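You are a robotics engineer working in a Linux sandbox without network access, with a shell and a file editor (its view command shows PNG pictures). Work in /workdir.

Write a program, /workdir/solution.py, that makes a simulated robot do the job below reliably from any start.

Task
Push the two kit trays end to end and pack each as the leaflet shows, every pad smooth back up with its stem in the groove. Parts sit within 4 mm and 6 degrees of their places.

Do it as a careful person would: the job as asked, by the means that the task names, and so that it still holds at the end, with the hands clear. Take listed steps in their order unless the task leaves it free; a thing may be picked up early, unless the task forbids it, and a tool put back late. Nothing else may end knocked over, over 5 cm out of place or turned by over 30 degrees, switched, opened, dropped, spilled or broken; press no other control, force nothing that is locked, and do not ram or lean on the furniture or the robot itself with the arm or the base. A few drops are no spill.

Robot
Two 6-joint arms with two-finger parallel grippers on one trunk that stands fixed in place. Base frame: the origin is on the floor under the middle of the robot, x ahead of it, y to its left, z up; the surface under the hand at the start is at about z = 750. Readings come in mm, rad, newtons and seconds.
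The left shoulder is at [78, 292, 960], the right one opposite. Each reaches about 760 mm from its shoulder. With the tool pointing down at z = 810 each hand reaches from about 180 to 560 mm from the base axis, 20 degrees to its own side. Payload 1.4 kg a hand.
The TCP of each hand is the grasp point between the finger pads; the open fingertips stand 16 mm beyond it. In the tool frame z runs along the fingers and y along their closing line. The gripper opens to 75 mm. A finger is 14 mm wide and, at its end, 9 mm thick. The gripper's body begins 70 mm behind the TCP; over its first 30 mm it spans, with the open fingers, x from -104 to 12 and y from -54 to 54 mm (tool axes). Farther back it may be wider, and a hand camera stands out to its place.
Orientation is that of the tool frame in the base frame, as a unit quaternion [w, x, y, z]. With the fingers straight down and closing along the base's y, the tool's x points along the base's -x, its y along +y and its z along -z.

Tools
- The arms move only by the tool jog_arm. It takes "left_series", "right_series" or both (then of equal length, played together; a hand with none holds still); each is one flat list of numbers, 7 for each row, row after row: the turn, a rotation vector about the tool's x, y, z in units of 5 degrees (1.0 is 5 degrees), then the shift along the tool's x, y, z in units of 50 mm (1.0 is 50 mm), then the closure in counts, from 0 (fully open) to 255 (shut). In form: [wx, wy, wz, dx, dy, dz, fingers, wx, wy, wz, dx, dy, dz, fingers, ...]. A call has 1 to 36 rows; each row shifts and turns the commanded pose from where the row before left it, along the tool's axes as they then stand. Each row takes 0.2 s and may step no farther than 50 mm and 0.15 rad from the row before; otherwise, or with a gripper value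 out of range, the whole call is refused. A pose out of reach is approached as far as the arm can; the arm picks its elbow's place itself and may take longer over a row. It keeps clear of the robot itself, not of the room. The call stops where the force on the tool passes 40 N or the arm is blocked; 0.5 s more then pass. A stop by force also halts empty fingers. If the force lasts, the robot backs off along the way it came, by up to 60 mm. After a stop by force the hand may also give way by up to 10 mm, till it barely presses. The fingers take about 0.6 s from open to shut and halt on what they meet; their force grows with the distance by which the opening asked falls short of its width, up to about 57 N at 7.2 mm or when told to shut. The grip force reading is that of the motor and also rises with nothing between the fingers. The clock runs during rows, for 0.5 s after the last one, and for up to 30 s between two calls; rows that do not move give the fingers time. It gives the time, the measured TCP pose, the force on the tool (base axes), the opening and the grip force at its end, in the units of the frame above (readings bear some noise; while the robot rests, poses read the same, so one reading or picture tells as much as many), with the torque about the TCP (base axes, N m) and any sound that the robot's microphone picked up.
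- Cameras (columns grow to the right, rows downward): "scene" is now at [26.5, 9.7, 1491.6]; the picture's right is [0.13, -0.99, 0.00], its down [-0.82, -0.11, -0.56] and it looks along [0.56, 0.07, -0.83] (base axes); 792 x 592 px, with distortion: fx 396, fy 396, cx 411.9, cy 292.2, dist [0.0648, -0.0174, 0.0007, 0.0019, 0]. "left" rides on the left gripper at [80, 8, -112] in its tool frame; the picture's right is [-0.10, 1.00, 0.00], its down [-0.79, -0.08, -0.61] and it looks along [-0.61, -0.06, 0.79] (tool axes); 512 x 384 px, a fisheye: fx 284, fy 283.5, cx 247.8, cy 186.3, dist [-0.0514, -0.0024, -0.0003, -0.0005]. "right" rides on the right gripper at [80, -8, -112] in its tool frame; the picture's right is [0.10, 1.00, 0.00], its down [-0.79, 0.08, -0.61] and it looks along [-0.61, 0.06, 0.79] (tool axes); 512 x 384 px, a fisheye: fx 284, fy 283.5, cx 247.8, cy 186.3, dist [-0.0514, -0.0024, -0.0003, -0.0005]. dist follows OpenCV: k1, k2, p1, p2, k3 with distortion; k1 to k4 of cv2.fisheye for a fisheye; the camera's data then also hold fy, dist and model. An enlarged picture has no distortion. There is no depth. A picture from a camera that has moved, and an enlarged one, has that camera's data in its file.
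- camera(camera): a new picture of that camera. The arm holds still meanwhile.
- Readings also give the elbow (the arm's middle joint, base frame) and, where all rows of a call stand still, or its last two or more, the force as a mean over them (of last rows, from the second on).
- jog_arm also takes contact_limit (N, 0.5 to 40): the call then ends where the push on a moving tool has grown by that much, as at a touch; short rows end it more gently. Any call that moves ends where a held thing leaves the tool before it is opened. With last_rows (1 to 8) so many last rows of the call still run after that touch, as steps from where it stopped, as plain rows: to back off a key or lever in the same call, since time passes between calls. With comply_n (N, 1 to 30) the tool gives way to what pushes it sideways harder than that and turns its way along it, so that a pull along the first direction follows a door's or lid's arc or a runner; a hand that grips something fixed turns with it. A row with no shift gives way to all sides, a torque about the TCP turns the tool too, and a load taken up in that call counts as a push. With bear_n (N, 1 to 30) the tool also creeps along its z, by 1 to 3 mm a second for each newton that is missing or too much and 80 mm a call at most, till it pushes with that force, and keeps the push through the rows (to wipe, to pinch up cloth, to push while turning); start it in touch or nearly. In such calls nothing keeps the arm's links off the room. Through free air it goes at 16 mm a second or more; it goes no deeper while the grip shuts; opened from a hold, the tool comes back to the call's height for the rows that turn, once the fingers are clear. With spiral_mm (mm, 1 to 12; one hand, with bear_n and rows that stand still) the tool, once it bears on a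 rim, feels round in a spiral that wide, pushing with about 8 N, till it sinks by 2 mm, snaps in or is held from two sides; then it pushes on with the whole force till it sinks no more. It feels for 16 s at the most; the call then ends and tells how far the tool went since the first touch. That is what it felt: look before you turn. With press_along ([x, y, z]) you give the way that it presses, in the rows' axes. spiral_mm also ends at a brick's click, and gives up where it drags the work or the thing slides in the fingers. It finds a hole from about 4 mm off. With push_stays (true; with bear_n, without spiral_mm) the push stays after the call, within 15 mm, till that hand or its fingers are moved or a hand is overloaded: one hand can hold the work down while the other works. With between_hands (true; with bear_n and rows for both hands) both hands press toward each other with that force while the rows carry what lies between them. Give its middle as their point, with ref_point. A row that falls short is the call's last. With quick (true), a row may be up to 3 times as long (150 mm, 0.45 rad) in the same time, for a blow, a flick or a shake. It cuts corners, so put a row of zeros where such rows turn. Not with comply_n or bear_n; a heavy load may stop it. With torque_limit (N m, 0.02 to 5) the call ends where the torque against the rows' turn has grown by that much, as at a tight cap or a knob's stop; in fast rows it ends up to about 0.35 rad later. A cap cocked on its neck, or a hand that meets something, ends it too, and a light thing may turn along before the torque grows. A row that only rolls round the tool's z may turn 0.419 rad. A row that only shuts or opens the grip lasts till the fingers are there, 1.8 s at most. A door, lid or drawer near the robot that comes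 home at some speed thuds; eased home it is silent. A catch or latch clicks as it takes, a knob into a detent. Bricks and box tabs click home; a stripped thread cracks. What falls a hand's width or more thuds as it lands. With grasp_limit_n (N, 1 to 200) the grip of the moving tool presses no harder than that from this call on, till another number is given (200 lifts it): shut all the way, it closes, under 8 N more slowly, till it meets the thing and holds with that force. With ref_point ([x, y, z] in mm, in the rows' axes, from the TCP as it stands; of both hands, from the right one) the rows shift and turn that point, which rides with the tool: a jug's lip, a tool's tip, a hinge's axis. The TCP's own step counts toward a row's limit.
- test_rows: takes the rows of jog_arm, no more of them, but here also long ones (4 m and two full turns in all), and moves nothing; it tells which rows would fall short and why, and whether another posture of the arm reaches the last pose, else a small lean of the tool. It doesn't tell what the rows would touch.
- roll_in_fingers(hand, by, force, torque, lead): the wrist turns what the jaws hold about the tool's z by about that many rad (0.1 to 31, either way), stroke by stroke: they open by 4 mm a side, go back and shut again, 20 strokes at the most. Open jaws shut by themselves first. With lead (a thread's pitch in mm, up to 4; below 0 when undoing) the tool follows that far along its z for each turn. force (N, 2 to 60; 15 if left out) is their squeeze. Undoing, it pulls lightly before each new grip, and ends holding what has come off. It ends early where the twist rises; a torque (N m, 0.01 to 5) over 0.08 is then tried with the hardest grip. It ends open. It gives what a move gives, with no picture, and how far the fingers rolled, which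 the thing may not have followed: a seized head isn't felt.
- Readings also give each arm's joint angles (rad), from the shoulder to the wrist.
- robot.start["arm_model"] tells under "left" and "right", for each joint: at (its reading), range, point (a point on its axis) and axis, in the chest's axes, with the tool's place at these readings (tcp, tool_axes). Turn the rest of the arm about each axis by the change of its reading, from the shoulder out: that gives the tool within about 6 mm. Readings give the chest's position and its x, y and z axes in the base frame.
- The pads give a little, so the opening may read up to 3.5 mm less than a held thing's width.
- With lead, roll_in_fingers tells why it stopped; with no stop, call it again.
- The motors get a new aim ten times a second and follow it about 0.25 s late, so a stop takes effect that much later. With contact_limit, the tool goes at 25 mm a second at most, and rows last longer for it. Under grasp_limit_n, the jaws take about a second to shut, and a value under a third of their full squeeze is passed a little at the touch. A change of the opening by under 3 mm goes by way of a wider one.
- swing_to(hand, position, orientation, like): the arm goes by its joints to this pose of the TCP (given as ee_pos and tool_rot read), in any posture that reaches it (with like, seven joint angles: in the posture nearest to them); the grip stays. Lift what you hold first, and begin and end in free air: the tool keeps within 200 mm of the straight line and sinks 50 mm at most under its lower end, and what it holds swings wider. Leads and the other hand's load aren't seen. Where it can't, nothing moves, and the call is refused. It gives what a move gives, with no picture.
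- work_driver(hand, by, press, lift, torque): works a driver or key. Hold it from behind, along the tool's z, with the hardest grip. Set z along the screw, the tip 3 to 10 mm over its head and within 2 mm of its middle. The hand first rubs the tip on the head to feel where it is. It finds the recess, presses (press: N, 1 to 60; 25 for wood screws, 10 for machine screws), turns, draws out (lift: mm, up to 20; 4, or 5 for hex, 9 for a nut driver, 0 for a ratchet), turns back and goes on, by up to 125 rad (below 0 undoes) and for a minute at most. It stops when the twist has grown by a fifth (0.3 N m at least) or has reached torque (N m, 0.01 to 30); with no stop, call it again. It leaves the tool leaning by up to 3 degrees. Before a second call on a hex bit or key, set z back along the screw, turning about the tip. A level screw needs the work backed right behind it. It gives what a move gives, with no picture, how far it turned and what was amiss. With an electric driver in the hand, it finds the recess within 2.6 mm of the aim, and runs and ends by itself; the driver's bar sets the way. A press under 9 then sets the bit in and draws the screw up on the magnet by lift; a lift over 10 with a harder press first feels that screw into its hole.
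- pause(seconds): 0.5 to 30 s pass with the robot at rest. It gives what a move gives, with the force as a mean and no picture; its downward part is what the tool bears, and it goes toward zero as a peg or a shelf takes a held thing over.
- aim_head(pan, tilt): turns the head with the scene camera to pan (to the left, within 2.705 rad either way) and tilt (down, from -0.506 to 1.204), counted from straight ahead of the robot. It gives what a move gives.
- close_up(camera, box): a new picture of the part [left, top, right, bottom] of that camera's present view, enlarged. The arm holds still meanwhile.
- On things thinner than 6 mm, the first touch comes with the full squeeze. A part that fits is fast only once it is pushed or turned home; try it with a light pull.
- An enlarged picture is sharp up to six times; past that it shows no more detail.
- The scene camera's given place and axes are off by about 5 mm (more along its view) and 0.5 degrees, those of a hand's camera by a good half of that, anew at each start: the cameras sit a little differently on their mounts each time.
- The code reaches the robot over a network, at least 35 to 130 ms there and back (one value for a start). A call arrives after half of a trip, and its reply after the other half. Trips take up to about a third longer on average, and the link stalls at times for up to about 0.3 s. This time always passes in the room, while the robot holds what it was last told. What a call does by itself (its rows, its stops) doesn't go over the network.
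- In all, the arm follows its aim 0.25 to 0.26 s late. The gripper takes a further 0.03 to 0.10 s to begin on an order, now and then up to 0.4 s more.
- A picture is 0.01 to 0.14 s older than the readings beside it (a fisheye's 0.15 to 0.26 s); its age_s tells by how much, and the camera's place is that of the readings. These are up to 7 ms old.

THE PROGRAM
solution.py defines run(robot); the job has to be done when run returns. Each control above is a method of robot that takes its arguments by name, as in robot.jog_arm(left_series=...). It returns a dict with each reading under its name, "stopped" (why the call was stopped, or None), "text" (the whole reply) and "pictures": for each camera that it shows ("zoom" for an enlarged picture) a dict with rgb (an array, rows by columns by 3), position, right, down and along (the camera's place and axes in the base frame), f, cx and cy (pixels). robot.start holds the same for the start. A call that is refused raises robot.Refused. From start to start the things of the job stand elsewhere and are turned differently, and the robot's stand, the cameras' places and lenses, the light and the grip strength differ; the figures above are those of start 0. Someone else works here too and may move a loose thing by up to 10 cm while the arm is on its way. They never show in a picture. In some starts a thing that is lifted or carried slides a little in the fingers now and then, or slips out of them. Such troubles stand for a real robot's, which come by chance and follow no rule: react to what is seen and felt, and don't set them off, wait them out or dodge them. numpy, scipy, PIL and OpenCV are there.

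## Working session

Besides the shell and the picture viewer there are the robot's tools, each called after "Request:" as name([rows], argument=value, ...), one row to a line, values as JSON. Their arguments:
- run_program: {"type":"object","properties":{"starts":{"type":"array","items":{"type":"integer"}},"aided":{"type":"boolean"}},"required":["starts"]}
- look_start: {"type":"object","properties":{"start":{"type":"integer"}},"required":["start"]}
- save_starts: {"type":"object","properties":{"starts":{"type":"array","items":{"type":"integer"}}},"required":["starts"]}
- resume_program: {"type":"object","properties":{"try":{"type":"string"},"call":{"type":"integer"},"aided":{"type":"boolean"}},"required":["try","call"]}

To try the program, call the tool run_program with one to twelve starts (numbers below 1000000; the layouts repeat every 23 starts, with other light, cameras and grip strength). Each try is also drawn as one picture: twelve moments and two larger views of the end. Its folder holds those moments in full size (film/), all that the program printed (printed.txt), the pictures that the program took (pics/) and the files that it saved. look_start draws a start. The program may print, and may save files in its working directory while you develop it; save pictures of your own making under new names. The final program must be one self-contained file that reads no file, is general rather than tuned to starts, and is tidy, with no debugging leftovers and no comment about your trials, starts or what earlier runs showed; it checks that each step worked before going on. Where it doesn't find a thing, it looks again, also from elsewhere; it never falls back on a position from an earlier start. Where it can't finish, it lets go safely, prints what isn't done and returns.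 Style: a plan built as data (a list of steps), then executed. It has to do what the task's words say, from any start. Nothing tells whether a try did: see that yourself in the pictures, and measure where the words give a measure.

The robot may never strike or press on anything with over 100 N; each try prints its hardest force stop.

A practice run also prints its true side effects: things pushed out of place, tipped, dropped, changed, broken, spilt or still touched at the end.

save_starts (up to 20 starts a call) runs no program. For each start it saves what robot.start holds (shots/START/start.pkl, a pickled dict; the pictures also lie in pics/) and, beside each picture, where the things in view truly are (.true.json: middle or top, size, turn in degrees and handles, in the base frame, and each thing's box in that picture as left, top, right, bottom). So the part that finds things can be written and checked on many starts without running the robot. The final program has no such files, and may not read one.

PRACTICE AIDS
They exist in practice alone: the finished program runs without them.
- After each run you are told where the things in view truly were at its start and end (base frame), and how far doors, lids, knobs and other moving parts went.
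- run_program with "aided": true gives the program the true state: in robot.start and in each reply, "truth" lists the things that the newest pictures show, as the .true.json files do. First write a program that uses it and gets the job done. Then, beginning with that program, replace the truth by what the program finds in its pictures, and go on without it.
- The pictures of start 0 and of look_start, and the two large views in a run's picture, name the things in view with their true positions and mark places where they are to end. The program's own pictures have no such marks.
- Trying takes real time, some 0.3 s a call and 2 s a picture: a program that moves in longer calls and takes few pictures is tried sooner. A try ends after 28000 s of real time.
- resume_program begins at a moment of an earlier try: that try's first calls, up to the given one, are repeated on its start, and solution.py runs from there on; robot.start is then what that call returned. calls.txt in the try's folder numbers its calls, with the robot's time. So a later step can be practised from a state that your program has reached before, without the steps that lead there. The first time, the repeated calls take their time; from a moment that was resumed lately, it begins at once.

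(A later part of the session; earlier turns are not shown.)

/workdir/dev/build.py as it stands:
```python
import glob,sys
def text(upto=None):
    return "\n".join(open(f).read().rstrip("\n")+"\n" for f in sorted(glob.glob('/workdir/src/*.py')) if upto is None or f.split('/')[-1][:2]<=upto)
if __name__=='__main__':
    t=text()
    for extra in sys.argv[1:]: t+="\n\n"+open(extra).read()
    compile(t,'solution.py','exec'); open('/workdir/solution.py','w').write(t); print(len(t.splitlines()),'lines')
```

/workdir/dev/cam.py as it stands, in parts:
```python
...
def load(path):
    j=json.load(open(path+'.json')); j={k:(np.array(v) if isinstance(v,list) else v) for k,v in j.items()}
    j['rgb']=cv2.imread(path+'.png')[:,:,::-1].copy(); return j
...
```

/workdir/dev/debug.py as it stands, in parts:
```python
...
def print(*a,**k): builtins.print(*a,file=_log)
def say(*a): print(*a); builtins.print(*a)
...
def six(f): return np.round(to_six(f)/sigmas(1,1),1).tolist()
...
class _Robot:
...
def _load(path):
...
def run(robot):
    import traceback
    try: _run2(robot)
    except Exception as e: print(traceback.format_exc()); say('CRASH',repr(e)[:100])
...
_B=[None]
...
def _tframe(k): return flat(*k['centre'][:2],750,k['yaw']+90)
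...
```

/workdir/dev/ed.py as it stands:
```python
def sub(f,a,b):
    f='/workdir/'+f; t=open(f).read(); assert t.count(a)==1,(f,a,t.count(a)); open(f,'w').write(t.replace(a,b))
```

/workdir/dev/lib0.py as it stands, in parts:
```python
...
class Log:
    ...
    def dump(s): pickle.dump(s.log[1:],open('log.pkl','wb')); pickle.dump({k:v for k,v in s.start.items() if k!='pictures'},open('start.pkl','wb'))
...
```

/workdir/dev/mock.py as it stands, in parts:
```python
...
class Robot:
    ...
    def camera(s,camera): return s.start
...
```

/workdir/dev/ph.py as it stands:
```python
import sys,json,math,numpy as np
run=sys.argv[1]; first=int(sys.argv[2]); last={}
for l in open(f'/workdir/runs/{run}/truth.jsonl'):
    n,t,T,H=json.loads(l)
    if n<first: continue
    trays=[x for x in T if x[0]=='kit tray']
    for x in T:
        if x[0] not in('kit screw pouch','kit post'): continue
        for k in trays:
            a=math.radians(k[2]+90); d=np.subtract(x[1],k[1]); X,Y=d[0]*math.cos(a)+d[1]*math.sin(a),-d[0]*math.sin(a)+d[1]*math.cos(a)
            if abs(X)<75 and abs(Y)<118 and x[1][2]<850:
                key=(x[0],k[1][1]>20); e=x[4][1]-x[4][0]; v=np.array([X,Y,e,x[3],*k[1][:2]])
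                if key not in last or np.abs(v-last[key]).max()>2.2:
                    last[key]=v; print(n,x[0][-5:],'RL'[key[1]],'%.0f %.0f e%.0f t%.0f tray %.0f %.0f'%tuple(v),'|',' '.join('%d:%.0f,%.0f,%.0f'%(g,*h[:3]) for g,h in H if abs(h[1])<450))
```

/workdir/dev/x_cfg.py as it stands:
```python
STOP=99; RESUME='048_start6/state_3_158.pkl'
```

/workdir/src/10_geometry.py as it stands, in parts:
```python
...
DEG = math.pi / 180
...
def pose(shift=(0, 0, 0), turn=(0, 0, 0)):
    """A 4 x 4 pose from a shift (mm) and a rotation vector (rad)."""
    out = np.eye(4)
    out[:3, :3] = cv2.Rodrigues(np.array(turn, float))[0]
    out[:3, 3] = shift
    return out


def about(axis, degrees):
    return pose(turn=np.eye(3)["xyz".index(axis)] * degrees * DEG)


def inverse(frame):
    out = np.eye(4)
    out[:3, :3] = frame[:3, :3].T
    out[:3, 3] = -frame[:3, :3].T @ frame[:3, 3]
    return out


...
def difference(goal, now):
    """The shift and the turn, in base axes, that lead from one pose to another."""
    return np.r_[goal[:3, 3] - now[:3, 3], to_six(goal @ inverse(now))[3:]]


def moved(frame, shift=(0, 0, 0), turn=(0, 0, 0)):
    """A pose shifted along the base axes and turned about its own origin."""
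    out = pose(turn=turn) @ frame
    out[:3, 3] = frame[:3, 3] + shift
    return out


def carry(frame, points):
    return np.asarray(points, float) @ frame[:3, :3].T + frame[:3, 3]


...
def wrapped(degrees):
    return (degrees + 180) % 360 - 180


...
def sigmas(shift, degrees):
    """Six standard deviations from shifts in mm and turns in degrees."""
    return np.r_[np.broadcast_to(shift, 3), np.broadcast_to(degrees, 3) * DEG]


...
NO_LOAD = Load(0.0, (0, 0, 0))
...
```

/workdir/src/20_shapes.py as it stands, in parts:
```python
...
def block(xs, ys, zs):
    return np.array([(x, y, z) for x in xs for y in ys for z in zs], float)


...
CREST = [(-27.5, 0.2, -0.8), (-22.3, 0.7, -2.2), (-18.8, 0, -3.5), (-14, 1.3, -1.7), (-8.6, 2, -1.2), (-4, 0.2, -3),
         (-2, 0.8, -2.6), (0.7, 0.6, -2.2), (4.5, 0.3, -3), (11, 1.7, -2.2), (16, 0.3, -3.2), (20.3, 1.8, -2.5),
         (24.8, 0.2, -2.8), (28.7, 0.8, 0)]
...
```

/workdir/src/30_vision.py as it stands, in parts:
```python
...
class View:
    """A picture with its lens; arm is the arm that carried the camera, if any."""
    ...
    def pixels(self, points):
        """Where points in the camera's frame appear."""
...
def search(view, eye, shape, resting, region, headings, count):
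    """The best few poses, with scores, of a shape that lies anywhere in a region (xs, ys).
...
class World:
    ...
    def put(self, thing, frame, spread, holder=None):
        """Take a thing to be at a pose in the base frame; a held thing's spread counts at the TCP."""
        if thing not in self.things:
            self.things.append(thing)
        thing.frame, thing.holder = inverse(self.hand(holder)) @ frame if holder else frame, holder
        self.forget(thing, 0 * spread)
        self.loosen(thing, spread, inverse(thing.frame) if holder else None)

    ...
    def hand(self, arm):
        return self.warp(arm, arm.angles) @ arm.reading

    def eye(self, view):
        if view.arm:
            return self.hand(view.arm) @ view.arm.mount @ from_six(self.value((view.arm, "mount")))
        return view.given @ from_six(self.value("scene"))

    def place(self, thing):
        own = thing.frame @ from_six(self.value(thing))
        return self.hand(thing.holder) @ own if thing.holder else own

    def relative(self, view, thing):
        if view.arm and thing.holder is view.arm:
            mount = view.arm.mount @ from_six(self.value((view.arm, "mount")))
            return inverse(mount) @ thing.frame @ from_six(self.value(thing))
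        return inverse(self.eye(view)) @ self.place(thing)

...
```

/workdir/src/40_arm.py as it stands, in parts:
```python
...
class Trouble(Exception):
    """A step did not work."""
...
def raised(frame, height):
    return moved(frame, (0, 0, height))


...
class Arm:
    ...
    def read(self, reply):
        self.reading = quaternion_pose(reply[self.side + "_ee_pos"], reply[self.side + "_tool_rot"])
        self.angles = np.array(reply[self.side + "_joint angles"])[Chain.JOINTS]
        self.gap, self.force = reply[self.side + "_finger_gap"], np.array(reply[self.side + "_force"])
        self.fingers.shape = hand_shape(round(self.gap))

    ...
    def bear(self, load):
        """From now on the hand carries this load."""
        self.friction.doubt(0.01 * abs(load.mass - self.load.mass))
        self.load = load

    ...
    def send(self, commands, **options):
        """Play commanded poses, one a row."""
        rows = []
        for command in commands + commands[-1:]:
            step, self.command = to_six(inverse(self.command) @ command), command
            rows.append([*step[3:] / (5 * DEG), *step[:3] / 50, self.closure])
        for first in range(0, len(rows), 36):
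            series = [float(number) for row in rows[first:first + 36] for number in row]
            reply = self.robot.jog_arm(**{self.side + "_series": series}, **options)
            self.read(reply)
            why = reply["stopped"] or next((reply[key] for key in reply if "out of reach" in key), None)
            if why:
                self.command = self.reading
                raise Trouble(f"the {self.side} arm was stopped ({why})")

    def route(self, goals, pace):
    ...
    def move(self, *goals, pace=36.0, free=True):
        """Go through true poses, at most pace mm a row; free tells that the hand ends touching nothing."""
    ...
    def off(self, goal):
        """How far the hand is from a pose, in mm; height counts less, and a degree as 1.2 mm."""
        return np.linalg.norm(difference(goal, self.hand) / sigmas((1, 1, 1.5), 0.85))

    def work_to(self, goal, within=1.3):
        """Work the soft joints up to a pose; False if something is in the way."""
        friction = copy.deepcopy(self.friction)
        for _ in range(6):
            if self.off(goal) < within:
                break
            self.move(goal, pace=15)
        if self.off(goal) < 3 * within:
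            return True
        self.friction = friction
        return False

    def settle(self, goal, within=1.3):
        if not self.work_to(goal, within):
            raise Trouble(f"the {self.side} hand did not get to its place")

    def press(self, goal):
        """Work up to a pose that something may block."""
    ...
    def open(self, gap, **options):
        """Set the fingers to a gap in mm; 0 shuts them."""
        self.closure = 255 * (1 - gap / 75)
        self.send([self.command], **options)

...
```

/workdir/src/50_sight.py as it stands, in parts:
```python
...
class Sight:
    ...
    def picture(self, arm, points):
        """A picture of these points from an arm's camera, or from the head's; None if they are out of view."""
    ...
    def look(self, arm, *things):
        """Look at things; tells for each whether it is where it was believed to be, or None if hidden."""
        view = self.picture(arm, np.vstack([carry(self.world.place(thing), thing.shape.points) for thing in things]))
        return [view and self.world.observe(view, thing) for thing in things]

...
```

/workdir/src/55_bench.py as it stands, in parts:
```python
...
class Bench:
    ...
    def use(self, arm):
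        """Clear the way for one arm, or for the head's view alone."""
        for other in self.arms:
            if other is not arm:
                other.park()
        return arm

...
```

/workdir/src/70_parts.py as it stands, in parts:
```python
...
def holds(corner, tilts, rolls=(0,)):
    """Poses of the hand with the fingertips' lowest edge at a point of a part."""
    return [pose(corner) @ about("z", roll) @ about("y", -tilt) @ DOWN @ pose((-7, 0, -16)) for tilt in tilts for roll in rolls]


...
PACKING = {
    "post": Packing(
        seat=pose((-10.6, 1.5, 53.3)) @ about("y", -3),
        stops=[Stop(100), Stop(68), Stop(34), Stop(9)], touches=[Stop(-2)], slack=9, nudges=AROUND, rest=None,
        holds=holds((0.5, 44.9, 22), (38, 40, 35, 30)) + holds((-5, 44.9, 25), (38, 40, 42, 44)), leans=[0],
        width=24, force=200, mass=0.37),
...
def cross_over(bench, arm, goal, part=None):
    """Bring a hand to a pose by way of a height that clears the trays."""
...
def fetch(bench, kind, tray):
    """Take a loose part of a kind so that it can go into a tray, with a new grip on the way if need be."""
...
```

```bash
cd /workdir
cat > dev/x_pouch.py <<'EOF'

def _pt(b,tray):
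    r=_rb[0]; r.camera(camera='scene'); T=r.truth; tp=b.place(tray)
    k=min([t for t in T if t['name']=='kit tray'],key=lambda t:np.linalg.norm(np.subtract(t['centre'],tp[:3,3])))
    ps=[(carry(inverse(_tframe(k)),t['centre']),t) for t in T if 'pouch' in t['name']]
    ps=[p for p in ps if abs(p[0][1])<118 and abs(p[0][0])<80]
    if not ps: return None,0,'hidden'
    c,t=ps[0]; e=t['foot_top_z'][1]-t['foot_top_z'][0]; p=math.degrees(math.asin(min(e/72.5,1))-math.atan2(30,66))
    return c,p,'%.0f,%.0f,%.0f p%.0f y%.0f l%d T%.0f,%.0f'%(*(c-(-27.3,-76.7,84.5)),p,wrapped(t['yaw']-k['yaw']-90),t['tilt']-90,*k['centre'][:2])
def _run2(robot):
    r=_rb[0]=_Robot(robot); b=_B[0]=_load('/workdir/runs/'+RESUME)
    for index,trials in TRIALS:
        tray=b.trays[index]; part=fetch(b,'pouch',tray); arm=part.holder
        hold=inverse(b.place(part))@arm.hand
        def at(x,y,z,pitch=3):
            "hand pose with the grip point (-19,0,27) of the pouch at x,y,z"
            return b.place(tray)@pose((x,y,z))@about('y',-pitch)@pose((19,0,-27))@inverse(b.place(part))@arm.hand
        def fix():
            b.sight.look(arm,tray); b.sight.look(None,tray); c,p,s=_pt(b,tray)
            if c is not None:
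                mine=inverse(b.place(tray))@b.place(part); d=c-carry(mine,(0,0,15)); d[1]=0
                b.world.put(part,b.place(tray)@pose(d)@mine,sigmas(.5,.5),arm); print('fix',d,p)
        cross_over(b,arm,at(-46,-80,150),part); b.sight.look(arm,tray)
        arm.settle(at(-46,-80,125)); fix()
        for force,gap,y,z,x in trials:
            arm.settle(at(-45,-80,116)); arm.settle(at(-45,-80,105)); out=[]
            if force: arm.open(0,grasp_limit_n=force)
            arm.press(at(-47,y,z+3)); arm.press(at(x,y,z)); out.append(_pt(b,tray)[2]+' g%.1f'%arm.gap); h=arm.hand
            arm.open(gap); out.append(_pt(b,tray)[2]+' g%.1f h%.0f,%.0f,%.0f'%(arm.gap,*(arm.hand-h)[:3,3])); h=arm.hand
            arm.move(raised(h,20),pace=10); c,p,s=_pt(b,tray); out.append(s)
            say((force,gap,y,z,x),' | '.join(out))
            if c is None or p>30 or c[2]<75: break
            b.sight.look(arm,tray); arm.open(10)
            pf=b.place(tray)@pose((c[0],min(c[1],-79.5),c[2]))@about('y',-p)@pose((0,0,-15))
            arm.settle(raised(pf@hold,15)); arm.press(pf@hold); arm.open(0,grasp_limit_n=30)
            if arm.gap<3: say('missed'); break
            b.world.put(part,arm.hand@inverse(hold),sigmas(.5,.5),arm); arm.move(moved(arm.hand,(2,0,3)),pace=3); arm.move(at(-45,-80,112),at(-45,-80,125),pace=6); fix()
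        arm.open(12); b.world.put(part,b.place(tray)@PACKING['pouch'].seat,sigmas(2,2)); b.packed[part]=tray; arm.bear(NO_LOAD); arm.move(raised(arm.hand,70))
    b.use(None)
EOF
python - <<'EOF'
import numpy as np,math
for p in (9,13,16):
    a=math.radians(p); n=np.array([-math.sin(a),math.cos(a)]); t=np.array([math.cos(a),math.sin(a)])
    # origin o: (o-s).n=19.1 ; corner x = -62.5
    s=np.array([-10.6,53.3]); A=np.array([n,[1,0]]); o=np.linalg.solve(A,[19.1+s@n,-62.5+33*t[0]-30*n[0]])
    print(p,o+15*n,o-19*t+27*n)
EOF
echo "STOP=99; RESUME='048_start6/state_9_452.pkl'; TRIALS=[(1,[(1,8,-79,92.5,-51),(1,8,-79,92.5,-51),(1,10,-79,92.5,-51),(3,8,-78,92.5,-51)]),(0,[(1,7,-79,92.5,-51),(1,9,-79,92.5,-51),(0,8,-79,92.5,-51),(0,10,-79,92.5,-51)])]" > dev/x_cfg.py; python dev/build.py dev/debug.py dev/x_pouch.py dev/x_cfg.py
```

```text
9 [-27.55976778  85.13889746] [-48.20305984  94.01890271]
13 [-26.97152205  84.51730639] [-48.18396593  91.93567714]
16 [-26.6438037   84.17372408] [-48.21542419  90.47175467]
1779 lines
```

Request:
resume_program(try="048_start6", call=452, aided=true)

```text
start 6: the program ran to its end; ended at 718 s after 90 calls; force stops 0; side effects: kit pouch2 is still touched; picture: runs/052_start6/film.png
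truly, at the start (base frame, mm): kit post middle [568.0, 50.0, 804.0], turned 0.0 degrees; kit link arm middle [322.0, -461.0, 764.0], turned 85.0 degrees; kit charging pad middle [392.0, 323.0, 788.0], turned -86.0 degrees; kit screw pouch middle [525.0, -441.0, 771.0], turned -88.0 degrees; kit cable bundle middle [423.0, -429.0, 764.0], turned 94.0 degrees; kit tray middle [393.0, -209.0, 801.0], turned -81.0 degrees; kit post middle [568.0, -195.0, 804.0], turned 0.0 degrees; kit link arm middle [368.0, -446.0, 764.0], turned -89.0 degrees; kit charging pad middle [537.0, 327.0, 788.0], turned -91.0 degrees; kit screw pouch middle [575.0, -439.0, 771.0], turned -88.0 degrees; kit cable bundle middle [474.0, -443.0, 764.0], turned -87.0 degrees; kit tray middle [385.0, 94.0, 801.0], turned -102.0 degrees; small parts board middle [440.0, -444.0, 759.0], turned -88.0 degrees; pad rest middle [465.0, 325.0, 767.0], turned -89.0 degrees; post rest middle [558.0, -75.0, 775.0], turned -90.0 degrees
truly, at the end (base frame, mm): kit post middle [394.0, 110.0, 805.0], turned -4.0 degrees; kit link arm middle [435.0, 69.0, 832.0], turned -93.0 degrees; kit charging pad middle [396.0, 84.0, 849.0], turned -93.0 degrees; kit screw pouch middle [362.0, 29.0, 833.0], turned -3.0 degrees; kit cable bundle middle [423.0, -429.0, 764.0], turned 94.0 degrees; kit tray middle [386.0, -131.0, 801.0], turned -91.0 degrees; kit post middle [386.0, -127.0, 807.0], turned -114.0 degrees; kit link arm middle [431.0, -174.0, 832.0], turned -92.0 degrees; kit charging pad middle [391.0, -160.0, 853.0], turned -92.0 degrees; kit screw pouch middle [356.0, -211.0, 860.0], turned -1.0 degrees; kit cable bundle middle [474.0, -443.0, 764.0], turned -87.0 degrees; kit tray middle [393.0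, 110.0, 801.0], turned -94.0 degrees; small parts board middle [440.0, -444.0, 759.0], turned -88.0 degrees; post rest middle [558.0, -75.0, 775.0], turned -90.0 degrees; leaflet middle [715.0, -70.0, 1017.0], turned -90.0 degrees; pad rest middle [465.0, 325.0, 767.0], turned -89.0 degrees
(1, 8, -79, 92.5, -51) 0,-4,2 p10 y0 l0 T393,105 g5.9 | 2,-5,0 p17 y4 l7 T393,107 g8.2 h1,-2,0 | 2,-5,0 p19 y4 l7 T393,107
(1, 8, -79, 92.5, -51) 1,-5,0 p16 y0 l0 T393,107 g6.0 | 2,-6,-2 p30 y1 l0 T393,110 g8.0 h-4,2,-2 | 2,-6,-2 p30 y1 l0 T393,110
CRASH Trouble('the right hand did not get to its place')
```

```bash
cd /workdir; tail -32 runs/052_start6/log.txt | grep -v "^  File\|^    " | cut -c1-150; head -1 runs/052_start6/truth.jsonl | python -c "
import json,sys
for x in json.loads(sys.stdin.read())[2]: print(x)"; sed -n 1,40p dev/slices.py
```

```text
  open 0: gap 5.9 force 4.9 hand moved [0.4, -0.1, 1.2, 0.1, 0.1, -0.1]
  press r x1 [-0.2, -1.3, 0.2, -0.3, 0.2, -0.0] F [0.1 0.2 2.1]
  press r x3 [2.6, -0.3, 2.3, 0.1, -0.4, -0.2] F [ 0.9 -1.9  3. ]
  open 8: gap 8.0 force 0.1 hand moved [-3.6, 1.9, -1.8, 0.2, 0.7, 0.2]
(1, 8, -79, 92.5, -51) 1,-5,0 p16 y0 l0 T393,107 g6.0 | 2,-6,-2 p30 y1 l0 T393,110 g8.0 h-4,2,-2 | 2,-6,-2 p30 y1 l0 T393,110
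  open 12: gap 12.1 force 0.0 hand moved [0.1, 0.0, -0.1, 0.0, 0.0, -0.1]
 pick pouch 1 right room 15 at [572.9, -434.8, 756.0, 0.4, -0.7, -88.3] grip [-22.5, -0.9, 40.6, 3.0, -12.0, -0.3]
  v9 r pouch 1: True 0.77 L78 d=[0.7, 1.6, 0.4, 0.1, -0.2, -0.1]
  v10 r pouch 1: True 0.68 L76 d=[-0.2, 0.3, -0.2, -0.0, -0.0, -0.0]
  settle r x1 [-0.5, 1.0, 0.1, 0.0, -0.0, -0.1]
  settle r x4 [0.8, -0.5, 0.3, -0.1, -0.2, 0.1]
  open 0: gap 5.3 force 31.5 hand moved [-2.2, 0.3, 0.4, 0.0, 0.5, -0.1]
  lifted gap 5.3 F [-3.   0.9 -2.3] lead [ -5.9 -19.6  -4.3   1.6   1.3   1.2] bias [-1.5 -5.8  3.6 -1.2  0.1  2.5] band [ 3.3 15.8  7.9  3.   6.   4.
  v11 r tray 2: True 0.94 L648 d=[1.0, -0.7, -0.8, -0.3, 0.3, 0.5]
  settle r x2 [-0.0, -0.4, 0.9, -0.1, -0.4, 0.0]
  v12 r tray 2: True 0.95 L612 d=[1.0, -0.3, 0.2, -0.0, 0.0, 0.0]
  v13 s tray 2: True 0.75/0.93 L536 d=[0.2, -0.0, -0.0, 0.0, -0.0, 0.0]
fix [3.9 0.  0.6] 2.63207340284451
  settle r x6 [0.3, 0.0, 0.4, -0.0, -0.2, -0.2]
  settle r x6 [-4.0, -1.2, 2.2, -0.3, 1.0, 0.1]
Traceback (most recent call last):
<run_path>.Trouble: the right hand did not get to its place

CRASH Trouble('the right hand did not get to its place')
['kit post', [393.0, 104.0, 805.0], -4.0, 90, [759.0, 851.0]]
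['kit link arm', [436.0, 66.0, 832.0], -91.0, 0, [823.0, 840.0]]
['kit charging pad', [397.0, 78.0, 849.0], -91.0, 0, [845.0, 853.0]]
['kit screw pouch', [525.0, -441.0, 771.0], -88.0, 90, [756.0, 786.0]]
['kit cable bundle', [423.0, -429.0, 764.0], 94.0, 0, [756.0, 773.0]]
['kit tray', [386.0, -131.0, 801.0], -91.0, 0, [750.0, 853.0]]
['kit post', [386.0, -126.0, 805.0], -1.0, 90, [757.0, 852.0]]
['kit charging pad', [391.0, -160.0, 853.0], -92.0, 5, [845.0, 860.0]]
['kit screw pouch', [575.0, -439.0, 771.0], -88.0, 90, [756.0, 786.0]]
['kit cable bundle', [474.0, -443.0, 764.0], -87.0, 0, [756.0, 773.0]]
['kit tray', [393.0, 105.0, 801.0], -92.0, 0, [750.0, 853.0]]
['small parts board', [440.0, -444.0, 759.0], -88.0, 0, [750.0, 768.0]]
['post rest', [558.0, -75.0, 775.0], -90.0, 0, [750.0, 800.0]]
['leaflet', [715.0, -70.0, 1017.0], -90.0, 0, [884.0, 1149.0]]
['pad rest', [465.0, 325.0, 767.0], -89.0, 0, [750.0, 784.0]]
from fit0 import *
P=np.load('/workdir/dev/cloud.npy')
def sl(ax,a,b,S=3):
    Q=P[(P[:,ax]>=a)&(P[:,ax]<b)]; h=Q[:,0] if ax==1 else -Q[:,1]; L=80 if ax==1 else 125
    H=np.histogram2d(110-Q[:,2],h+L,bins=(115*S,2*L*S),range=((0,115),(0,2*L)))[0]; H=cv2.GaussianBlur(H,(0,0),.7)
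    im=np.repeat((255-255*np.clip(H/np.percentile(H[H>0.05],80),0,1)).astype('u1')[...,None],3,2); g=im.copy()
    for x in range(-120,121,10):
        cv2.line(g,((x+L)*S,0),((x+L)*S,999),(255,150,150) if x%50==0 else (170,210,255),1)
    for z in range(0,111,10): cv2.line(g,(0,(110-z)*S),(1999,(110-z)*S),(255,150,150) if z%50==0 else (170,210,255),1)
    im=np.minimum(im,g)
    for x in range(-120,121,20): cv2.putText(im,str(x if ax==1 else -x),((x+L)*S-10,115*S-3),0,.35,(0,0,200),1)
    for z in range(0,111,20): cv2.putText(im,str(z),(0,(110-z)*S+3),0,.35,(0,0,200),1)
    cv2.putText(im,f'{"XY"[ax]} {a}..{b}',(30,14),0,.5,(200,0,0),1); return im
if __name__=='__main__':
    save('/workdir/v/a.png',tile([sl(1,a,b) for a,b in ((90,99),(76,82),(42,54),(19,25),(2,10),(-20,-12),(-31,-25),(-55,-45),(-66,-60),(-76,-72),(-84,-78),(-95,-86))],3))
    save('/workdir/v/b.png',tile([sl(0,a,b) for a,b in ((-56,-46),(-42,-36),(-16,-5),(17,28),(39,50),(58,64))],2))
```

```bash
cd /workdir; python - <<'EOF'
t=open('dev/x_pouch.py').read(); t=t[:t.index('def _run2')]
t+='''def _run2(robot):
    r=_rb[0]=_Robot(robot); b=_B[0]=_load('/workdir/runs/'+RESUME)
    PACKING['pouch']=PACKING['pouch']._replace(holds=holds((24,0,24.5),(0,-5,5)))
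    for index,trials in TRIALS:
        tray=b.trays[index]; part=fetch(b,'pouch',tray); arm=part.holder
        def seat(p):
            a=p*DEG; n=np.array([-math.sin(a),math.cos(a)]); o=np.linalg.solve([n,[1,0]],[19.1+n@(-10.6,53.3),-62.5+33*n[1]-30*n[0]])
            return pose((o[0],-76.7,o[1]))@about('y',-p)
        def at(x,z,pitch): return b.place(tray)@pose((x,0,z))@seat(pitch)@inverse(b.place(part))@arm.hand
        def fix():
            b.sight.look(arm,tray); b.sight.look(None,tray); c,p,s=_pt(b,tray)
            if c is not None:
                mine=inverse(b.place(tray))@b.place(part); d=c-carry(mine,(0,0,15)); d[1]=0
                b.world.put(part,b.place(tray)@pose(c)@about('y',-p)@pose((0,0,-15)),sigmas(.5,.5),arm); print('fix',d,p)
        cross_over(b,arm,at(3,60,3),part); b.sight.look(arm,tray)
        arm.settle(at(3,36,3)); fix(); arm.settle(at(3,24,3)); arm.settle(at(3,14,3))
        for d,p0,x,gap in trials:
            out=[]; arm.work_to(at(1.5,d+2,p0)); arm.open(0,grasp_limit_n=2)
            arm.press(at(x,d,p0)); out.append(_pt(b,tray)[2]+' g%.1f tip%.0f'%(arm.gap,carry(inverse(b.place(tray))@arm.hand,(7,0,16))[2])); h=arm.hand
            arm.open(gap); out.append(_pt(b,tray)[2]+' h%.0f,%.0f,%.0f'%(*(arm.hand-h)[:3,3],)); h=arm.hand
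            arm.move(raised(h,20),pace=10); c,p,s=_pt(b,tray); out.append(s)
            say((d,p0,x,gap),' | '.join(out))
            if c is None or c[2]<75: break
            b.sight.look(arm,tray); arm.open(16)
            pf=b.place(tray)@pose(c)@about('y',-p)@pose((0,0,-15)); tip=carry(inverse(b.place(tray))@pf,(24,0,30)); top=carry(inverse(b.place(tray))@pf,(33,0,30))[2]
            g=b.place(tray)@holds((tip[0],tip[1],max(103.2,top-5)),(5,))[0]
            arm.settle(raised(g,10)); arm.press(g); arm.open(0,grasp_limit_n=20)
            if arm.gap<3: say('missed'); break
            b.world.put(part,pf,sigmas(.5,.5),arm); arm.move(moved(arm.hand,(2,0,7)),pace=3); fix()
        arm.open(12); b.world.put(part,b.place(tray)@PACKING['pouch'].seat,sigmas(2,2)); b.packed[part]=tray; arm.bear(NO_LOAD); arm.move(raised(arm.hand,70))
    b.use(None)
'''
open('dev/x_pouch.py','w').write(t)
EOF
echo "STOP=99; RESUME='048_start6/state_9_452.pkl'; TRIALS=[(1,[(5,10,-2,9),(4,10,-2,14),(7,10,-2,9),(4,6,-2,9),(4,10,0,9),(7,6,-2,9),(2,10,-2,9),(10,8,-2,9)])]" > dev/x_cfg.py; python dev/build.py dev/debug.py dev/x_pouch.py dev/x_cfg.py
```

```text
1780 lines
```

Request:
resume_program(try="048_start6", call=452, aided=true)

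```text
start 6: the program ran to its end; ended at 666 s after 57 calls; force stops 0; side effects: kit pouch1 is still touched; picture: runs/053_start6/film.png
truly, at the start (base frame, mm): kit post middle [568.0, 50.0, 804.0], turned 0.0 degrees; kit link arm middle [322.0, -461.0, 764.0], turned 85.0 degrees; kit charging pad middle [392.0, 323.0, 788.0], turned -86.0 degrees; kit screw pouch middle [525.0, -441.0, 771.0], turned -88.0 degrees; kit cable bundle middle [423.0, -429.0, 764.0], turned 94.0 degrees; kit tray middle [393.0, -209.0, 801.0], turned -81.0 degrees; kit post middle [568.0, -195.0, 804.0], turned 0.0 degrees; kit link arm middle [368.0, -446.0, 764.0], turned -89.0 degrees; kit charging pad middle [537.0, 327.0, 788.0], turned -91.0 degrees; kit screw pouch middle [575.0, -439.0, 771.0], turned -88.0 degrees; kit cable bundle middle [474.0, -443.0, 764.0], turned -87.0 degrees; kit tray middle [385.0, 94.0, 801.0], turned -102.0 degrees; small parts board middle [440.0, -444.0, 759.0], turned -88.0 degrees; pad rest middle [465.0, 325.0, 767.0], turned -89.0 degrees; post rest middle [558.0, -75.0, 775.0], turned -90.0 degrees
truly, at the end (base frame, mm): kit post middle [393.0, 104.0, 805.0], turned -3.0 degrees; kit link arm middle [436.0, 66.0, 832.0], turned -91.0 degrees; kit charging pad middle [397.0, 78.0, 849.0], turned -91.0 degrees; kit screw pouch middle [365.0, 30.0, 840.0], turned -1.0 degrees; kit cable bundle middle [423.0, -429.0, 764.0], turned 94.0 degrees; kit tray middle [386.0, -131.0, 801.0], turned -91.0 degrees; kit post middle [386.0, -126.0, 805.0], turned -1.0 degrees; kit link arm middle [431.0, -174.0, 832.0], turned -92.0 degrees; kit charging pad middle [391.0, -160.0, 853.0], turned -92.0 degrees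; kit screw pouch middle [575.0, -439.0, 771.0], turned -88.0 degrees; kit cable bundle middle [474.0, -443.0, 764.0], turned -87.0 degrees; kit tray middle [393.0, 105.0, 801.0], turned -92.0 degrees; post rest middle [558.0, -75.0, 775.0], turned -90.0 degrees; pad rest middle [465.0, 325.0, 767.0], turned -89.0 degrees; leaflet middle [715.0, -70.0, 1017.0], turned -90.0 degrees
(5, 10, -2, 9) -0,-0,6 p10 y0 l-3 T393,105 g5.7 tip107 | 1,-0,-0 p25 y1 l-1 T393,105 h1,-0,0 | 1,-0,-0 p25 y1 l-1 T393,105
CRASH Trouble("the right arm can't reach there")
```

```bash
cd /workdir
python - <<'EOF'
t=open('dev/x_pouch.py').read()
t=t.replace("max(103.2,top-5)),(5,))[0]","max(103.2,top-4)),(max(p-2,8),))[0]")
t=t.replace("            b.sight.look(arm,tray); arm.open(16)\n","""            arm.open(16); up=arm.hand
            for dy,dz in ((-80,35),(0,15)):
                arm.move(moved(up,(0,dy,dz))); b.sight.look(arm,tray)
                v=b.sight.picture(arm,carry(b.place(tray)@seat(13),block((-40,40),(-8,8),(10,36))))
                SH.append((dict(v.__dict__,arm=None),inverse(b.world.eye(v))@b.place(tray),c,p,s,[(o.name,b.world.relative(v,o)) for o in b.world.things])); pickle.dump(SH,open('pouchviews.pkl','wb'))
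""")
t=t.replace("def _run2","SH=[]\ndef _run2").replace("tip=carry(inverse(b.place(tray))@pf,(24,0,30))","tip=carry(inverse(b.place(tray))@pf,(23,0,26))")
open('dev/x_pouch.py','w').write(t)
EOF
echo "STOP=99; RESUME='048_start6/state_9_452.pkl'; TRIALS=[(1,[(3,6,-2,9),(0,11,-2,9),(0,13,-2,14),(2,11,-2,9),(0,9,0,9),(3,3,-2,9),(-1,13,-3,9),(1,11,-2,9)])]" > dev/x_cfg.py; python dev/build.py dev/debug.py dev/x_pouch.py dev/x_cfg.py
```

```text
1785 lines
```

Request:
resume_program(try="048_start6", call=452, aided=true)

```text
start 6: the program ran to its end; ended at 670 s after 53 calls; force stops 0; side effects: none; picture: runs/054_start6/film.png
truly, at the start (base frame, mm): kit post middle [568.0, 50.0, 804.0], turned 0.0 degrees; kit link arm middle [322.0, -461.0, 764.0], turned 85.0 degrees; kit charging pad middle [392.0, 323.0, 788.0], turned -86.0 degrees; kit screw pouch middle [525.0, -441.0, 771.0], turned -88.0 degrees; kit cable bundle middle [423.0, -429.0, 764.0], turned 94.0 degrees; kit tray middle [393.0, -209.0, 801.0], turned -81.0 degrees; kit post middle [568.0, -195.0, 804.0], turned 0.0 degrees; kit link arm middle [368.0, -446.0, 764.0], turned -89.0 degrees; kit charging pad middle [537.0, 327.0, 788.0], turned -91.0 degrees; kit screw pouch middle [575.0, -439.0, 771.0], turned -88.0 degrees; kit cable bundle middle [474.0, -443.0, 764.0], turned -87.0 degrees; kit tray middle [385.0, 94.0, 801.0], turned -102.0 degrees; small parts board middle [440.0, -444.0, 759.0], turned -88.0 degrees; pad rest middle [465.0, 325.0, 767.0], turned -89.0 degrees; post rest middle [558.0, -75.0, 775.0], turned -90.0 degrees
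truly, at the end (base frame, mm): kit post middle [393.0, 105.0, 805.0], turned -3.0 degrees; kit link arm middle [436.0, 66.0, 832.0], turned -91.0 degrees; kit charging pad middle [397.0, 79.0, 849.0], turned -92.0 degrees; kit screw pouch middle [364.0, 25.0, 834.0], turned -6.0 degrees; kit cable bundle middle [423.0, -429.0, 764.0], turned 94.0 degrees; kit tray middle [386.0, -131.0, 801.0], turned -91.0 degrees; kit post middle [386.0, -126.0, 805.0], turned -1.0 degrees; kit link arm middle [431.0, -174.0, 832.0], turned -92.0 degrees; kit charging pad middle [391.0, -160.0, 853.0], turned -92.0 degrees; kit screw pouch middle [575.0, -439.0, 771.0], turned -88.0 degrees; kit cable bundle middle [474.0, -443.0, 764.0], turned -87.0 degrees; kit tray middle [393.0, 105.0, 801.0], turned -92.0 degrees; small parts board middle [440.0, -444.0, 759.0], turned -88.0 degrees; pad rest middle [465.0, 325.0, 767.0], turned -89.0 degrees
(3, 6, -2, 9) -1,2,6 p6 y0 l0 T393,105 g6.2 tip104 | 1,2,-0 p27 y0 l0 T393,105 h1,-1,0 | 1,2,-0 p27 y0 l0 T393,105
missed
```

```bash
cd /workdir; tail -14 runs/054_start6/log.txt | cut -c1-130; cd dev; cat > pvw.py <<'EOF'
from S import *
import pickle,sys
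SH=pickle.load(open(f'/workdir/runs/{sys.argv[1]}/pouchviews.pkl','rb')); ims=[]
for i in map(int,sys.argv[2:]):
    d,rel,c,p,s,oth=SH[i]; v=View.__new__(View); v.__dict__=d
    im=np.ascontiguousarray((255*(v.rgb/255.)**.6).astype('u1')); f=rel@pose(c)@about('y',-p)@pose((0,0,-15))
    for q in v.pixels(carry(f,block((-33,33),(0,),(0,30)))): cv2.circle(im,tuple(q.astype(int)),3,(255,0,0),-1)
    for q in v.pixels(carry(f,[(x,(a+b)/2,29) for x,a,b in CREST])): cv2.circle(im,tuple(q.astype(int)),2,(0,255,0),-1)
    cv2.putText(im,s,(5,20),0,.5,(255,255,0),1); ims.append(cv2.resize(im,(512,int(512*im.shape[0]/im.shape[1]))))
H=max(i.shape[0] for i in ims); ims=[np.pad(i,((0,H-i.shape[0]),(0,0),(0,0))) for i in ims]
while len(ims)%3 and len(ims)>3: ims.append(ims[0]*0)
cv2.imwrite('/workdir/v/a.png',np.vstack([np.hstack(ims[i:i+3]) for i in range(0,len(ims),3)])[:,:,::-1])
EOF
python pvw.py 054_start6 0 1
```

```text
  settle r x4 [0.3, 0.0, -1.4, -0.0, -0.0, -0.0]
  settle r x2 [0.9, 0.8, 0.7, 0.0, -0.1, -0.0]
  open 0: gap 6.2 force 6.0 hand moved [-0.9, -0.4, 0.3, -0.1, -0.0, 0.1]
  press r x3 [1.9, 1.4, 2.0, 0.5, -0.5, -0.1] F [-4.2 -4.1  1.3]
  open 9: gap 8.5 force 0.0 hand moved [0.8, -0.8, 0.2, -0.1, -0.1, -0.0]
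(3, 6, -2, 9) -1,2,6 p6 y0 l0 T393,105 g6.2 tip104 | 1,2,-0 p27 y0 l0 T393,105 h1,-1,0 | 1,2,-0 p27 y0 l0 T393,105
  open 16: gap 15.4 force 0.0 hand moved [-0.2, -0.1, 0.8, 0.0, 0.1, -0.0]
  v6 r tray 1: True 0.88 L644 d=[2.9, 0.5, 0.0, -0.1, -0.4, -0.4]
  v8 r tray 1: True 0.82 L672 d=[-0.5, -0.6, 0.0, 0.0, 0.1, 0.0]
  settle r x2 [-0.2, -0.0, -0.6, 0.0, -0.1, 0.1]
  press r x2 [-0.1, -0.4, -0.5, -0.1, 0.0, -0.1] F [-1.7 -1.1 -1. ]
  open 0: gap 0.0 force 38.5 hand moved [1.4, 2.0, 2.2, 0.5, -0.6, 0.2]
missed
  open 12: gap 11.9 force 0.3 hand moved [0.1, 0.2, 0.6, 0.1, -0.0, 0.0]
```

View /workdir/v/a.png

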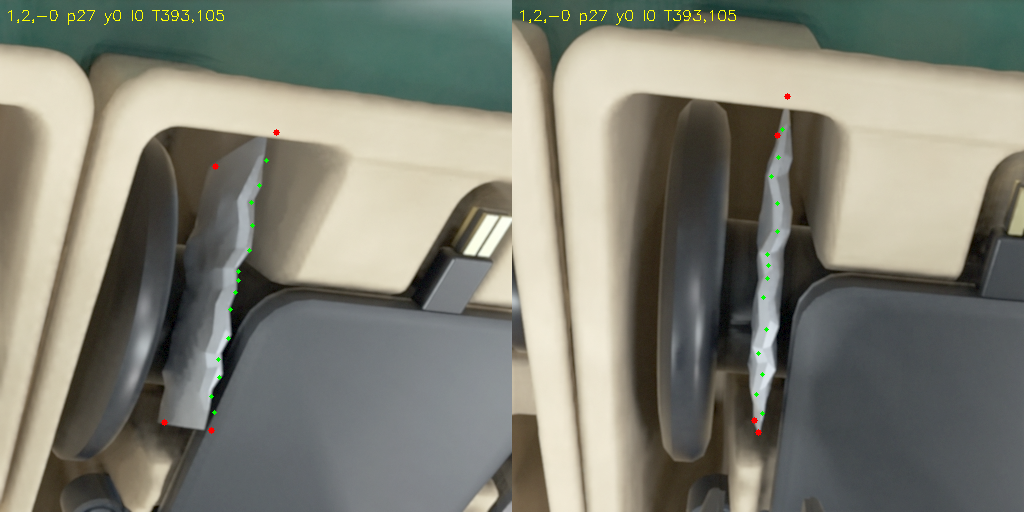

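```bash
cd /workdir; python - <<'EOF'
t=open('dev/x_pouch.py').read()
a=t.index("            pf=b.place(tray)@pose(c)"); z=t.index("        arm.open(12)")
t=t[:a]+"""            pf=b.place(tray)@pose(c)@about('y',-p)@pose((0,0,-15))
            for e in (d,d+1.2,d+2.4):
                g=pf@holds((25,0,31.3-e),(-9,))[0]
                arm.settle(raised(g,8)); arm.work_to(g,0.7); h=arm.hand; arm.open(0,grasp_limit_n=10)
                if arm.gap>3: break
                say('missed',e,six(inverse(pf)@h@pose((7,0,16)))[:3]); arm.open(16); c,p,s=_pt(b,tray); pf=b.place(tray)@pose(c)@about('y',-p)@pose((0,0,-15))
            else: break
            b.world.put(part,pf,sigmas(.5,.5),arm); arm.move(moved(arm.hand,(2,0,4)),pace=3); fix()
            say('  e %.1f gap %.1f'%(31.3-carry(inverse(b.place(part))@arm.hand,(7,0,16))[2],arm.gap))
"""+t[z:]
t=t.replace("arm.work_to(at(1.5,d+2,p0)); arm.open(0,grasp_limit_n=2)","arm.work_to(at(1.5,z0+3,p0)); arm.work_to(at(x,z0+2,p0),2)").replace("arm.press(at(x,d,p0))","arm.press(at(x,z0,p0))").replace("for d,p0,x,gap in trials","for z0,p0,x,gap,d in trials").replace("say((d,p0,x,gap)","say((z0,p0,x,gap,d)")
open('dev/x_pouch.py','w').write(t)
EOF
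echo "STOP=99; RESUME='048_start6/state_9_452.pkl'; TRIALS=[(1,[(4,10,-1,9,3),(0,13,-2,9,3),(0,13,-2,14,3),(0,11,-1,9,4),(0,13,-2,9,3),(-1,13,-3,9,3),(1,11,-2,9,3)])]" > dev/x_cfg.py; python dev/build.py dev/debug.py dev/x_pouch.py dev/x_cfg.py
```

```text
1789 lines
```

Request:
resume_program(try="048_start6", call=452, aided=true)

```text
start 6: the program ran to its end; ended at 661 s after 53 calls; force stops 0; side effects: none; picture: runs/055_start6/film.png
truly, at the start (base frame, mm): kit post middle [568.0, 50.0, 804.0], turned 0.0 degrees; kit link arm middle [322.0, -461.0, 764.0], turned 85.0 degrees; kit charging pad middle [392.0, 323.0, 788.0], turned -86.0 degrees; kit screw pouch middle [525.0, -441.0, 771.0], turned -88.0 degrees; kit cable bundle middle [423.0, -429.0, 764.0], turned 94.0 degrees; kit tray middle [393.0, -209.0, 801.0], turned -81.0 degrees; kit post middle [568.0, -195.0, 804.0], turned 0.0 degrees; kit link arm middle [368.0, -446.0, 764.0], turned -89.0 degrees; kit charging pad middle [537.0, 327.0, 788.0], turned -91.0 degrees; kit screw pouch middle [575.0, -439.0, 771.0], turned -88.0 degrees; kit cable bundle middle [474.0, -443.0, 764.0], turned -87.0 degrees; kit tray middle [385.0, 94.0, 801.0], turned -102.0 degrees; small parts board middle [440.0, -444.0, 759.0], turned -88.0 degrees; pad rest middle [465.0, 325.0, 767.0], turned -89.0 degrees; post rest middle [558.0, -75.0, 775.0], turned -90.0 degrees
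truly, at the end (base frame, mm): kit post middle [393.0, 105.0, 805.0], turned -3.0 degrees; kit link arm middle [436.0, 66.0, 832.0], turned -91.0 degrees; kit charging pad middle [396.0, 78.0, 849.0], turned -91.0 degrees; kit screw pouch middle [363.0, 30.0, 835.0], turned -2.0 degrees; kit cable bundle middle [423.0, -429.0, 764.0], turned 94.0 degrees; kit tray middle [386.0, -131.0, 801.0], turned -91.0 degrees; kit post middle [386.0, -126.0, 805.0], turned -1.0 degrees; kit link arm middle [431.0, -174.0, 832.0], turned -92.0 degrees; kit charging pad middle [391.0, -160.0, 853.0], turned -92.0 degrees; kit screw pouch middle [575.0, -439.0, 771.0], turned -88.0 degrees; kit cable bundle middle [474.0, -443.0, 764.0], turned -87.0 degrees; kit tray middle [393.0, 105.0, 801.0], turned -92.0 degrees; post rest middle [558.0, -75.0, 775.0], turned -90.0 degrees; pad rest middle [465.0, 325.0, 767.0], turned -89.0 degrees; leaflet middle [715.0, -70.0, 1017.0], turned -90.0 degrees
(4, 10, -1, 9, 3) -0,1,6 p11 y0 l0 T393,105 g5.0 tip104 | -0,1,0 p13 y0 l0 T393,105 h-0,-1,0 | -0,1,0 p13 y0 l0 T393,105
CRASH Trouble('the right hand did not get to its place')
```

```bash
cd /workdir; grep -v "^  File\|^    " runs/055_start6/log.txt | tail -12 | cut -c1-130; tail -8 runs/055_start6/moves.txt | cut -c1-130
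```

```text
  settle r x1 [1.0, 0.5, 1.1, 0.2, -0.1, -0.1]
  press r x3 [0.6, 0.3, 1.5, 0.3, -0.2, -0.0] F [-2.7 -2.4  1.2]
  open 9: gap 10.2 force 0.0 hand moved [-0.5, -0.5, 0.1, -0.1, 0.1, -0.0]
(4, 10, -1, 9, 3) -0,1,6 p11 y0 l0 T393,105 g5.0 tip104 | -0,1,0 p13 y0 l0 T393,105 h-0,-1,0 | -0,1,0 p13 y0 l0 T393,105
  open 16: gap 16.0 force 0.0 hand moved [-0.2, 0.3, 0.8, -0.1, -0.1, -0.0]
  v6 r tray 1: True 0.94 L632 d=[3.8, 0.7, -0.6, -0.1, -0.2, -0.6]
  v8 r tray 1: True 0.75/0.74 L648 d=[-0.0, -0.5, 0.5, 0.1, 0.3, 0.1]
  settle r x6 [2.2, 2.9, 4.0, 0.7, -0.5, 0.1]
Traceback (most recent call last):
<run_path>.Trouble: the right hand did not get to its place

CRASH Trouble('the right hand did not get to its place')
42 t651.5 r rows 5 q [0.66, 0.48, 0.0, 1.42, 1.03, 1.72, 0.67] p [383.0, -48.0, 927.0] gap 16.0 F [1.6, 3.3, 0.8] 
45 t653.5 r rows 5 q [0.79, 0.73, 0.0, 1.11, 1.13, 1.75, 0.81] p [381.7, 28.6, 902.8] gap 16.0 F [-4.0, -4.1, -0.8] 
48 t656.4 r rows 9 q [0.74, 0.94, 0.0, 0.87, 1.29, 1.61, 0.76] p [388.4, 29.4, 875.9] gap 16.0 F [-5.3, -4.1, -1.5] 
49 t657.4 r rows 2 q [0.74, 0.95, 0.0, 0.85, 1.3, 1.61, 0.76] p [388.4, 29.3, 875.3] gap 16.0 F [-3.5, -3.0, -0.4] 
50 t658.4 r rows 2 q [0.74, 0.95, 0.0, 0.85, 1.31, 1.61, 0.77] p [388.1, 29.3, 875.7] gap 16.0 F [-1.8, -1.5, 0.1] 
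51 t659.4 r rows 2 q [0.74, 0.95, 0.0, 0.85, 1.31, 1.61, 0.77] p [387.6, 29.8, 876.5] gap 16.0 F [0.6, 0.6, -0.9] 
52 t660.4 r rows 2 q [0.74, 0.95, 0.0, 0.85, 1.31, 1.61, 0.77] p [388.8, 30.1, 876.8] gap 16.0 F [-0.4, -0.3, -1.9] 
53 t661.4 r rows 2 q [0.74, 0.95, 0.0, 0.82, 1.31, 1.61, 0.77] p [391.7, 33.9, 882.4] gap 16.0 F [-0.8, -0.5, -0.6] 
```

```bash
cd /workdir; cat runs/048_start*/log.txt | grep "^  settle" | python -c "
import sys,re,numpy as np,collections
R=[(int(re.search(r' x(\d+)',l).group(1)),eval(l[l.index('['):l.index(']')+1])) for l in sys.stdin]
n=np.array([r[0] for r in R]); E=np.array([r[1] for r in R]); print(collections.Counter(n.tolist()))
for k in range(7): print(k,np.sqrt((E[n==k]**2).mean(0)).round(1), np.abs(E[n==k]).max(0))
"; python - <<'EOF'
import re,glob,numpy as np
# small corrective moves: size of the actual step in 2-row calls
S=[]
for f in glob.glob('/workdir/runs/048_start*/moves.txt'):
    last={}
    for l in open(f):
        w=l.split(); p=np.array(eval(l[l.index(' p [')+3:l.index('] gap')+1])); s=w[2]; g=float(w[w.index('gap')+1])
        if s in last and w[4]=='2' and abs(g-last[s][1])<1: S.append(np.linalg.norm(p-last[s][0]))
        last[s]=(p,g)
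S=np.array(S); print(len(S),np.percentile(S,[10,25,50,75,90,95,99]).round(1))
EOF
```

```text
Counter({1: 650, 2: 190, 6: 106, 3: 62, 0: 23, 4: 21, 5: 20})
0 [12.8 18.7  7.9  0.4  1.   3.9] [61.4 89.2 26.3  1.2  2.9  9.5]
1 [0.7 0.7 0.9 0.2 0.2 0.2] [1.8 1.9 2.7 0.6 0.7 0.6]
2 [0.7 0.7 1.  0.2 0.2 0.2] [1.7 1.6 2.6 0.4 0.6 0.5]
3 [0.7 0.7 0.9 0.2 0.2 0.1] [1.8 1.5 2.4 0.5 0.5 0.4]
4 [0.6 0.6 1.2 0.1 0.2 0.2] [1.4 1.3 2.5 0.3 0.4 0.4]
5 [0.6 0.5 1.  0.2 0.1 0.1] [1.8 1.1 1.8 0.4 0.4 0.2]
6 [4.3 4.6 6.9 1.2 1.  0.2] [15.9 18.6 27.3  6.9  6.3  1.5]
2639 [ 0.2  0.5  1.3  3.   6.5  8.6 10.3]
```

```bash
cd /workdir/dev; grep -h "out of reach" ../runs/048_start*/log.txt | cut -c1-220 | sort | uniq -c | sort -rn | head -6; python - <<'EOF'
from ed import sub
sub('src/40_arm.py','''            why = reply["stopped"] or next((reply[key] for key in reply if "out of reach" in key), None)
            if why:
                self.command = self.reading
                raise Trouble(f"the {self.side} arm was stopped ({why})")
''','''            short = any("out of reach" in key for key in reply) and first + 36 >= len(rows) and self.trails()
            if reply["stopped"] or short:
                self.command = self.reading
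                raise Trouble(f"the {self.side} arm was stopped ({reply['stopped'] or 'out of reach'})")

    def trails(self):
        """Whether the hand is farther from its command than soft joints explain."""
        return np.abs(difference(self.command, self.reading) / sigmas(30, 12)).max() > 1
''')
sub('src/40_arm.py','''        friction = copy.deepcopy(self.friction)
        for _ in range(6):
            if self.off(goal) < within:
                break
            self.move(goal, pace=15)
        if self.off(goal) < 3 * within:
            return True
''','''        friction, misses = copy.deepcopy(self.friction), [self.off(goal)]
        while misses[-1] > within and len(misses) < (10 if min(misses) < 3.9 else 6):
            self.move(goal, pace=15)
            misses.append(self.off(goal))
            within *= 1.12
        if misses[-1] < 3.9:
            return True
''')
EOF
cd ..; python dev/build.py dev/debug.py dev/x_pouch.py dev/x_cfg.py
```

```text
      1   REPLY 182 right hand out of reach, approached as far as the arm can row 1 (row 1: the arm can't take that pose from this posture; short by 0.0 mm and 0.052 rad)
      1   REPLY 173 right hand out of reach, approached as far as the arm can row 1 (row 1: the arm can't take that pose from this posture; short by 0.0 mm and 0.052 rad)
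1793 lines
```

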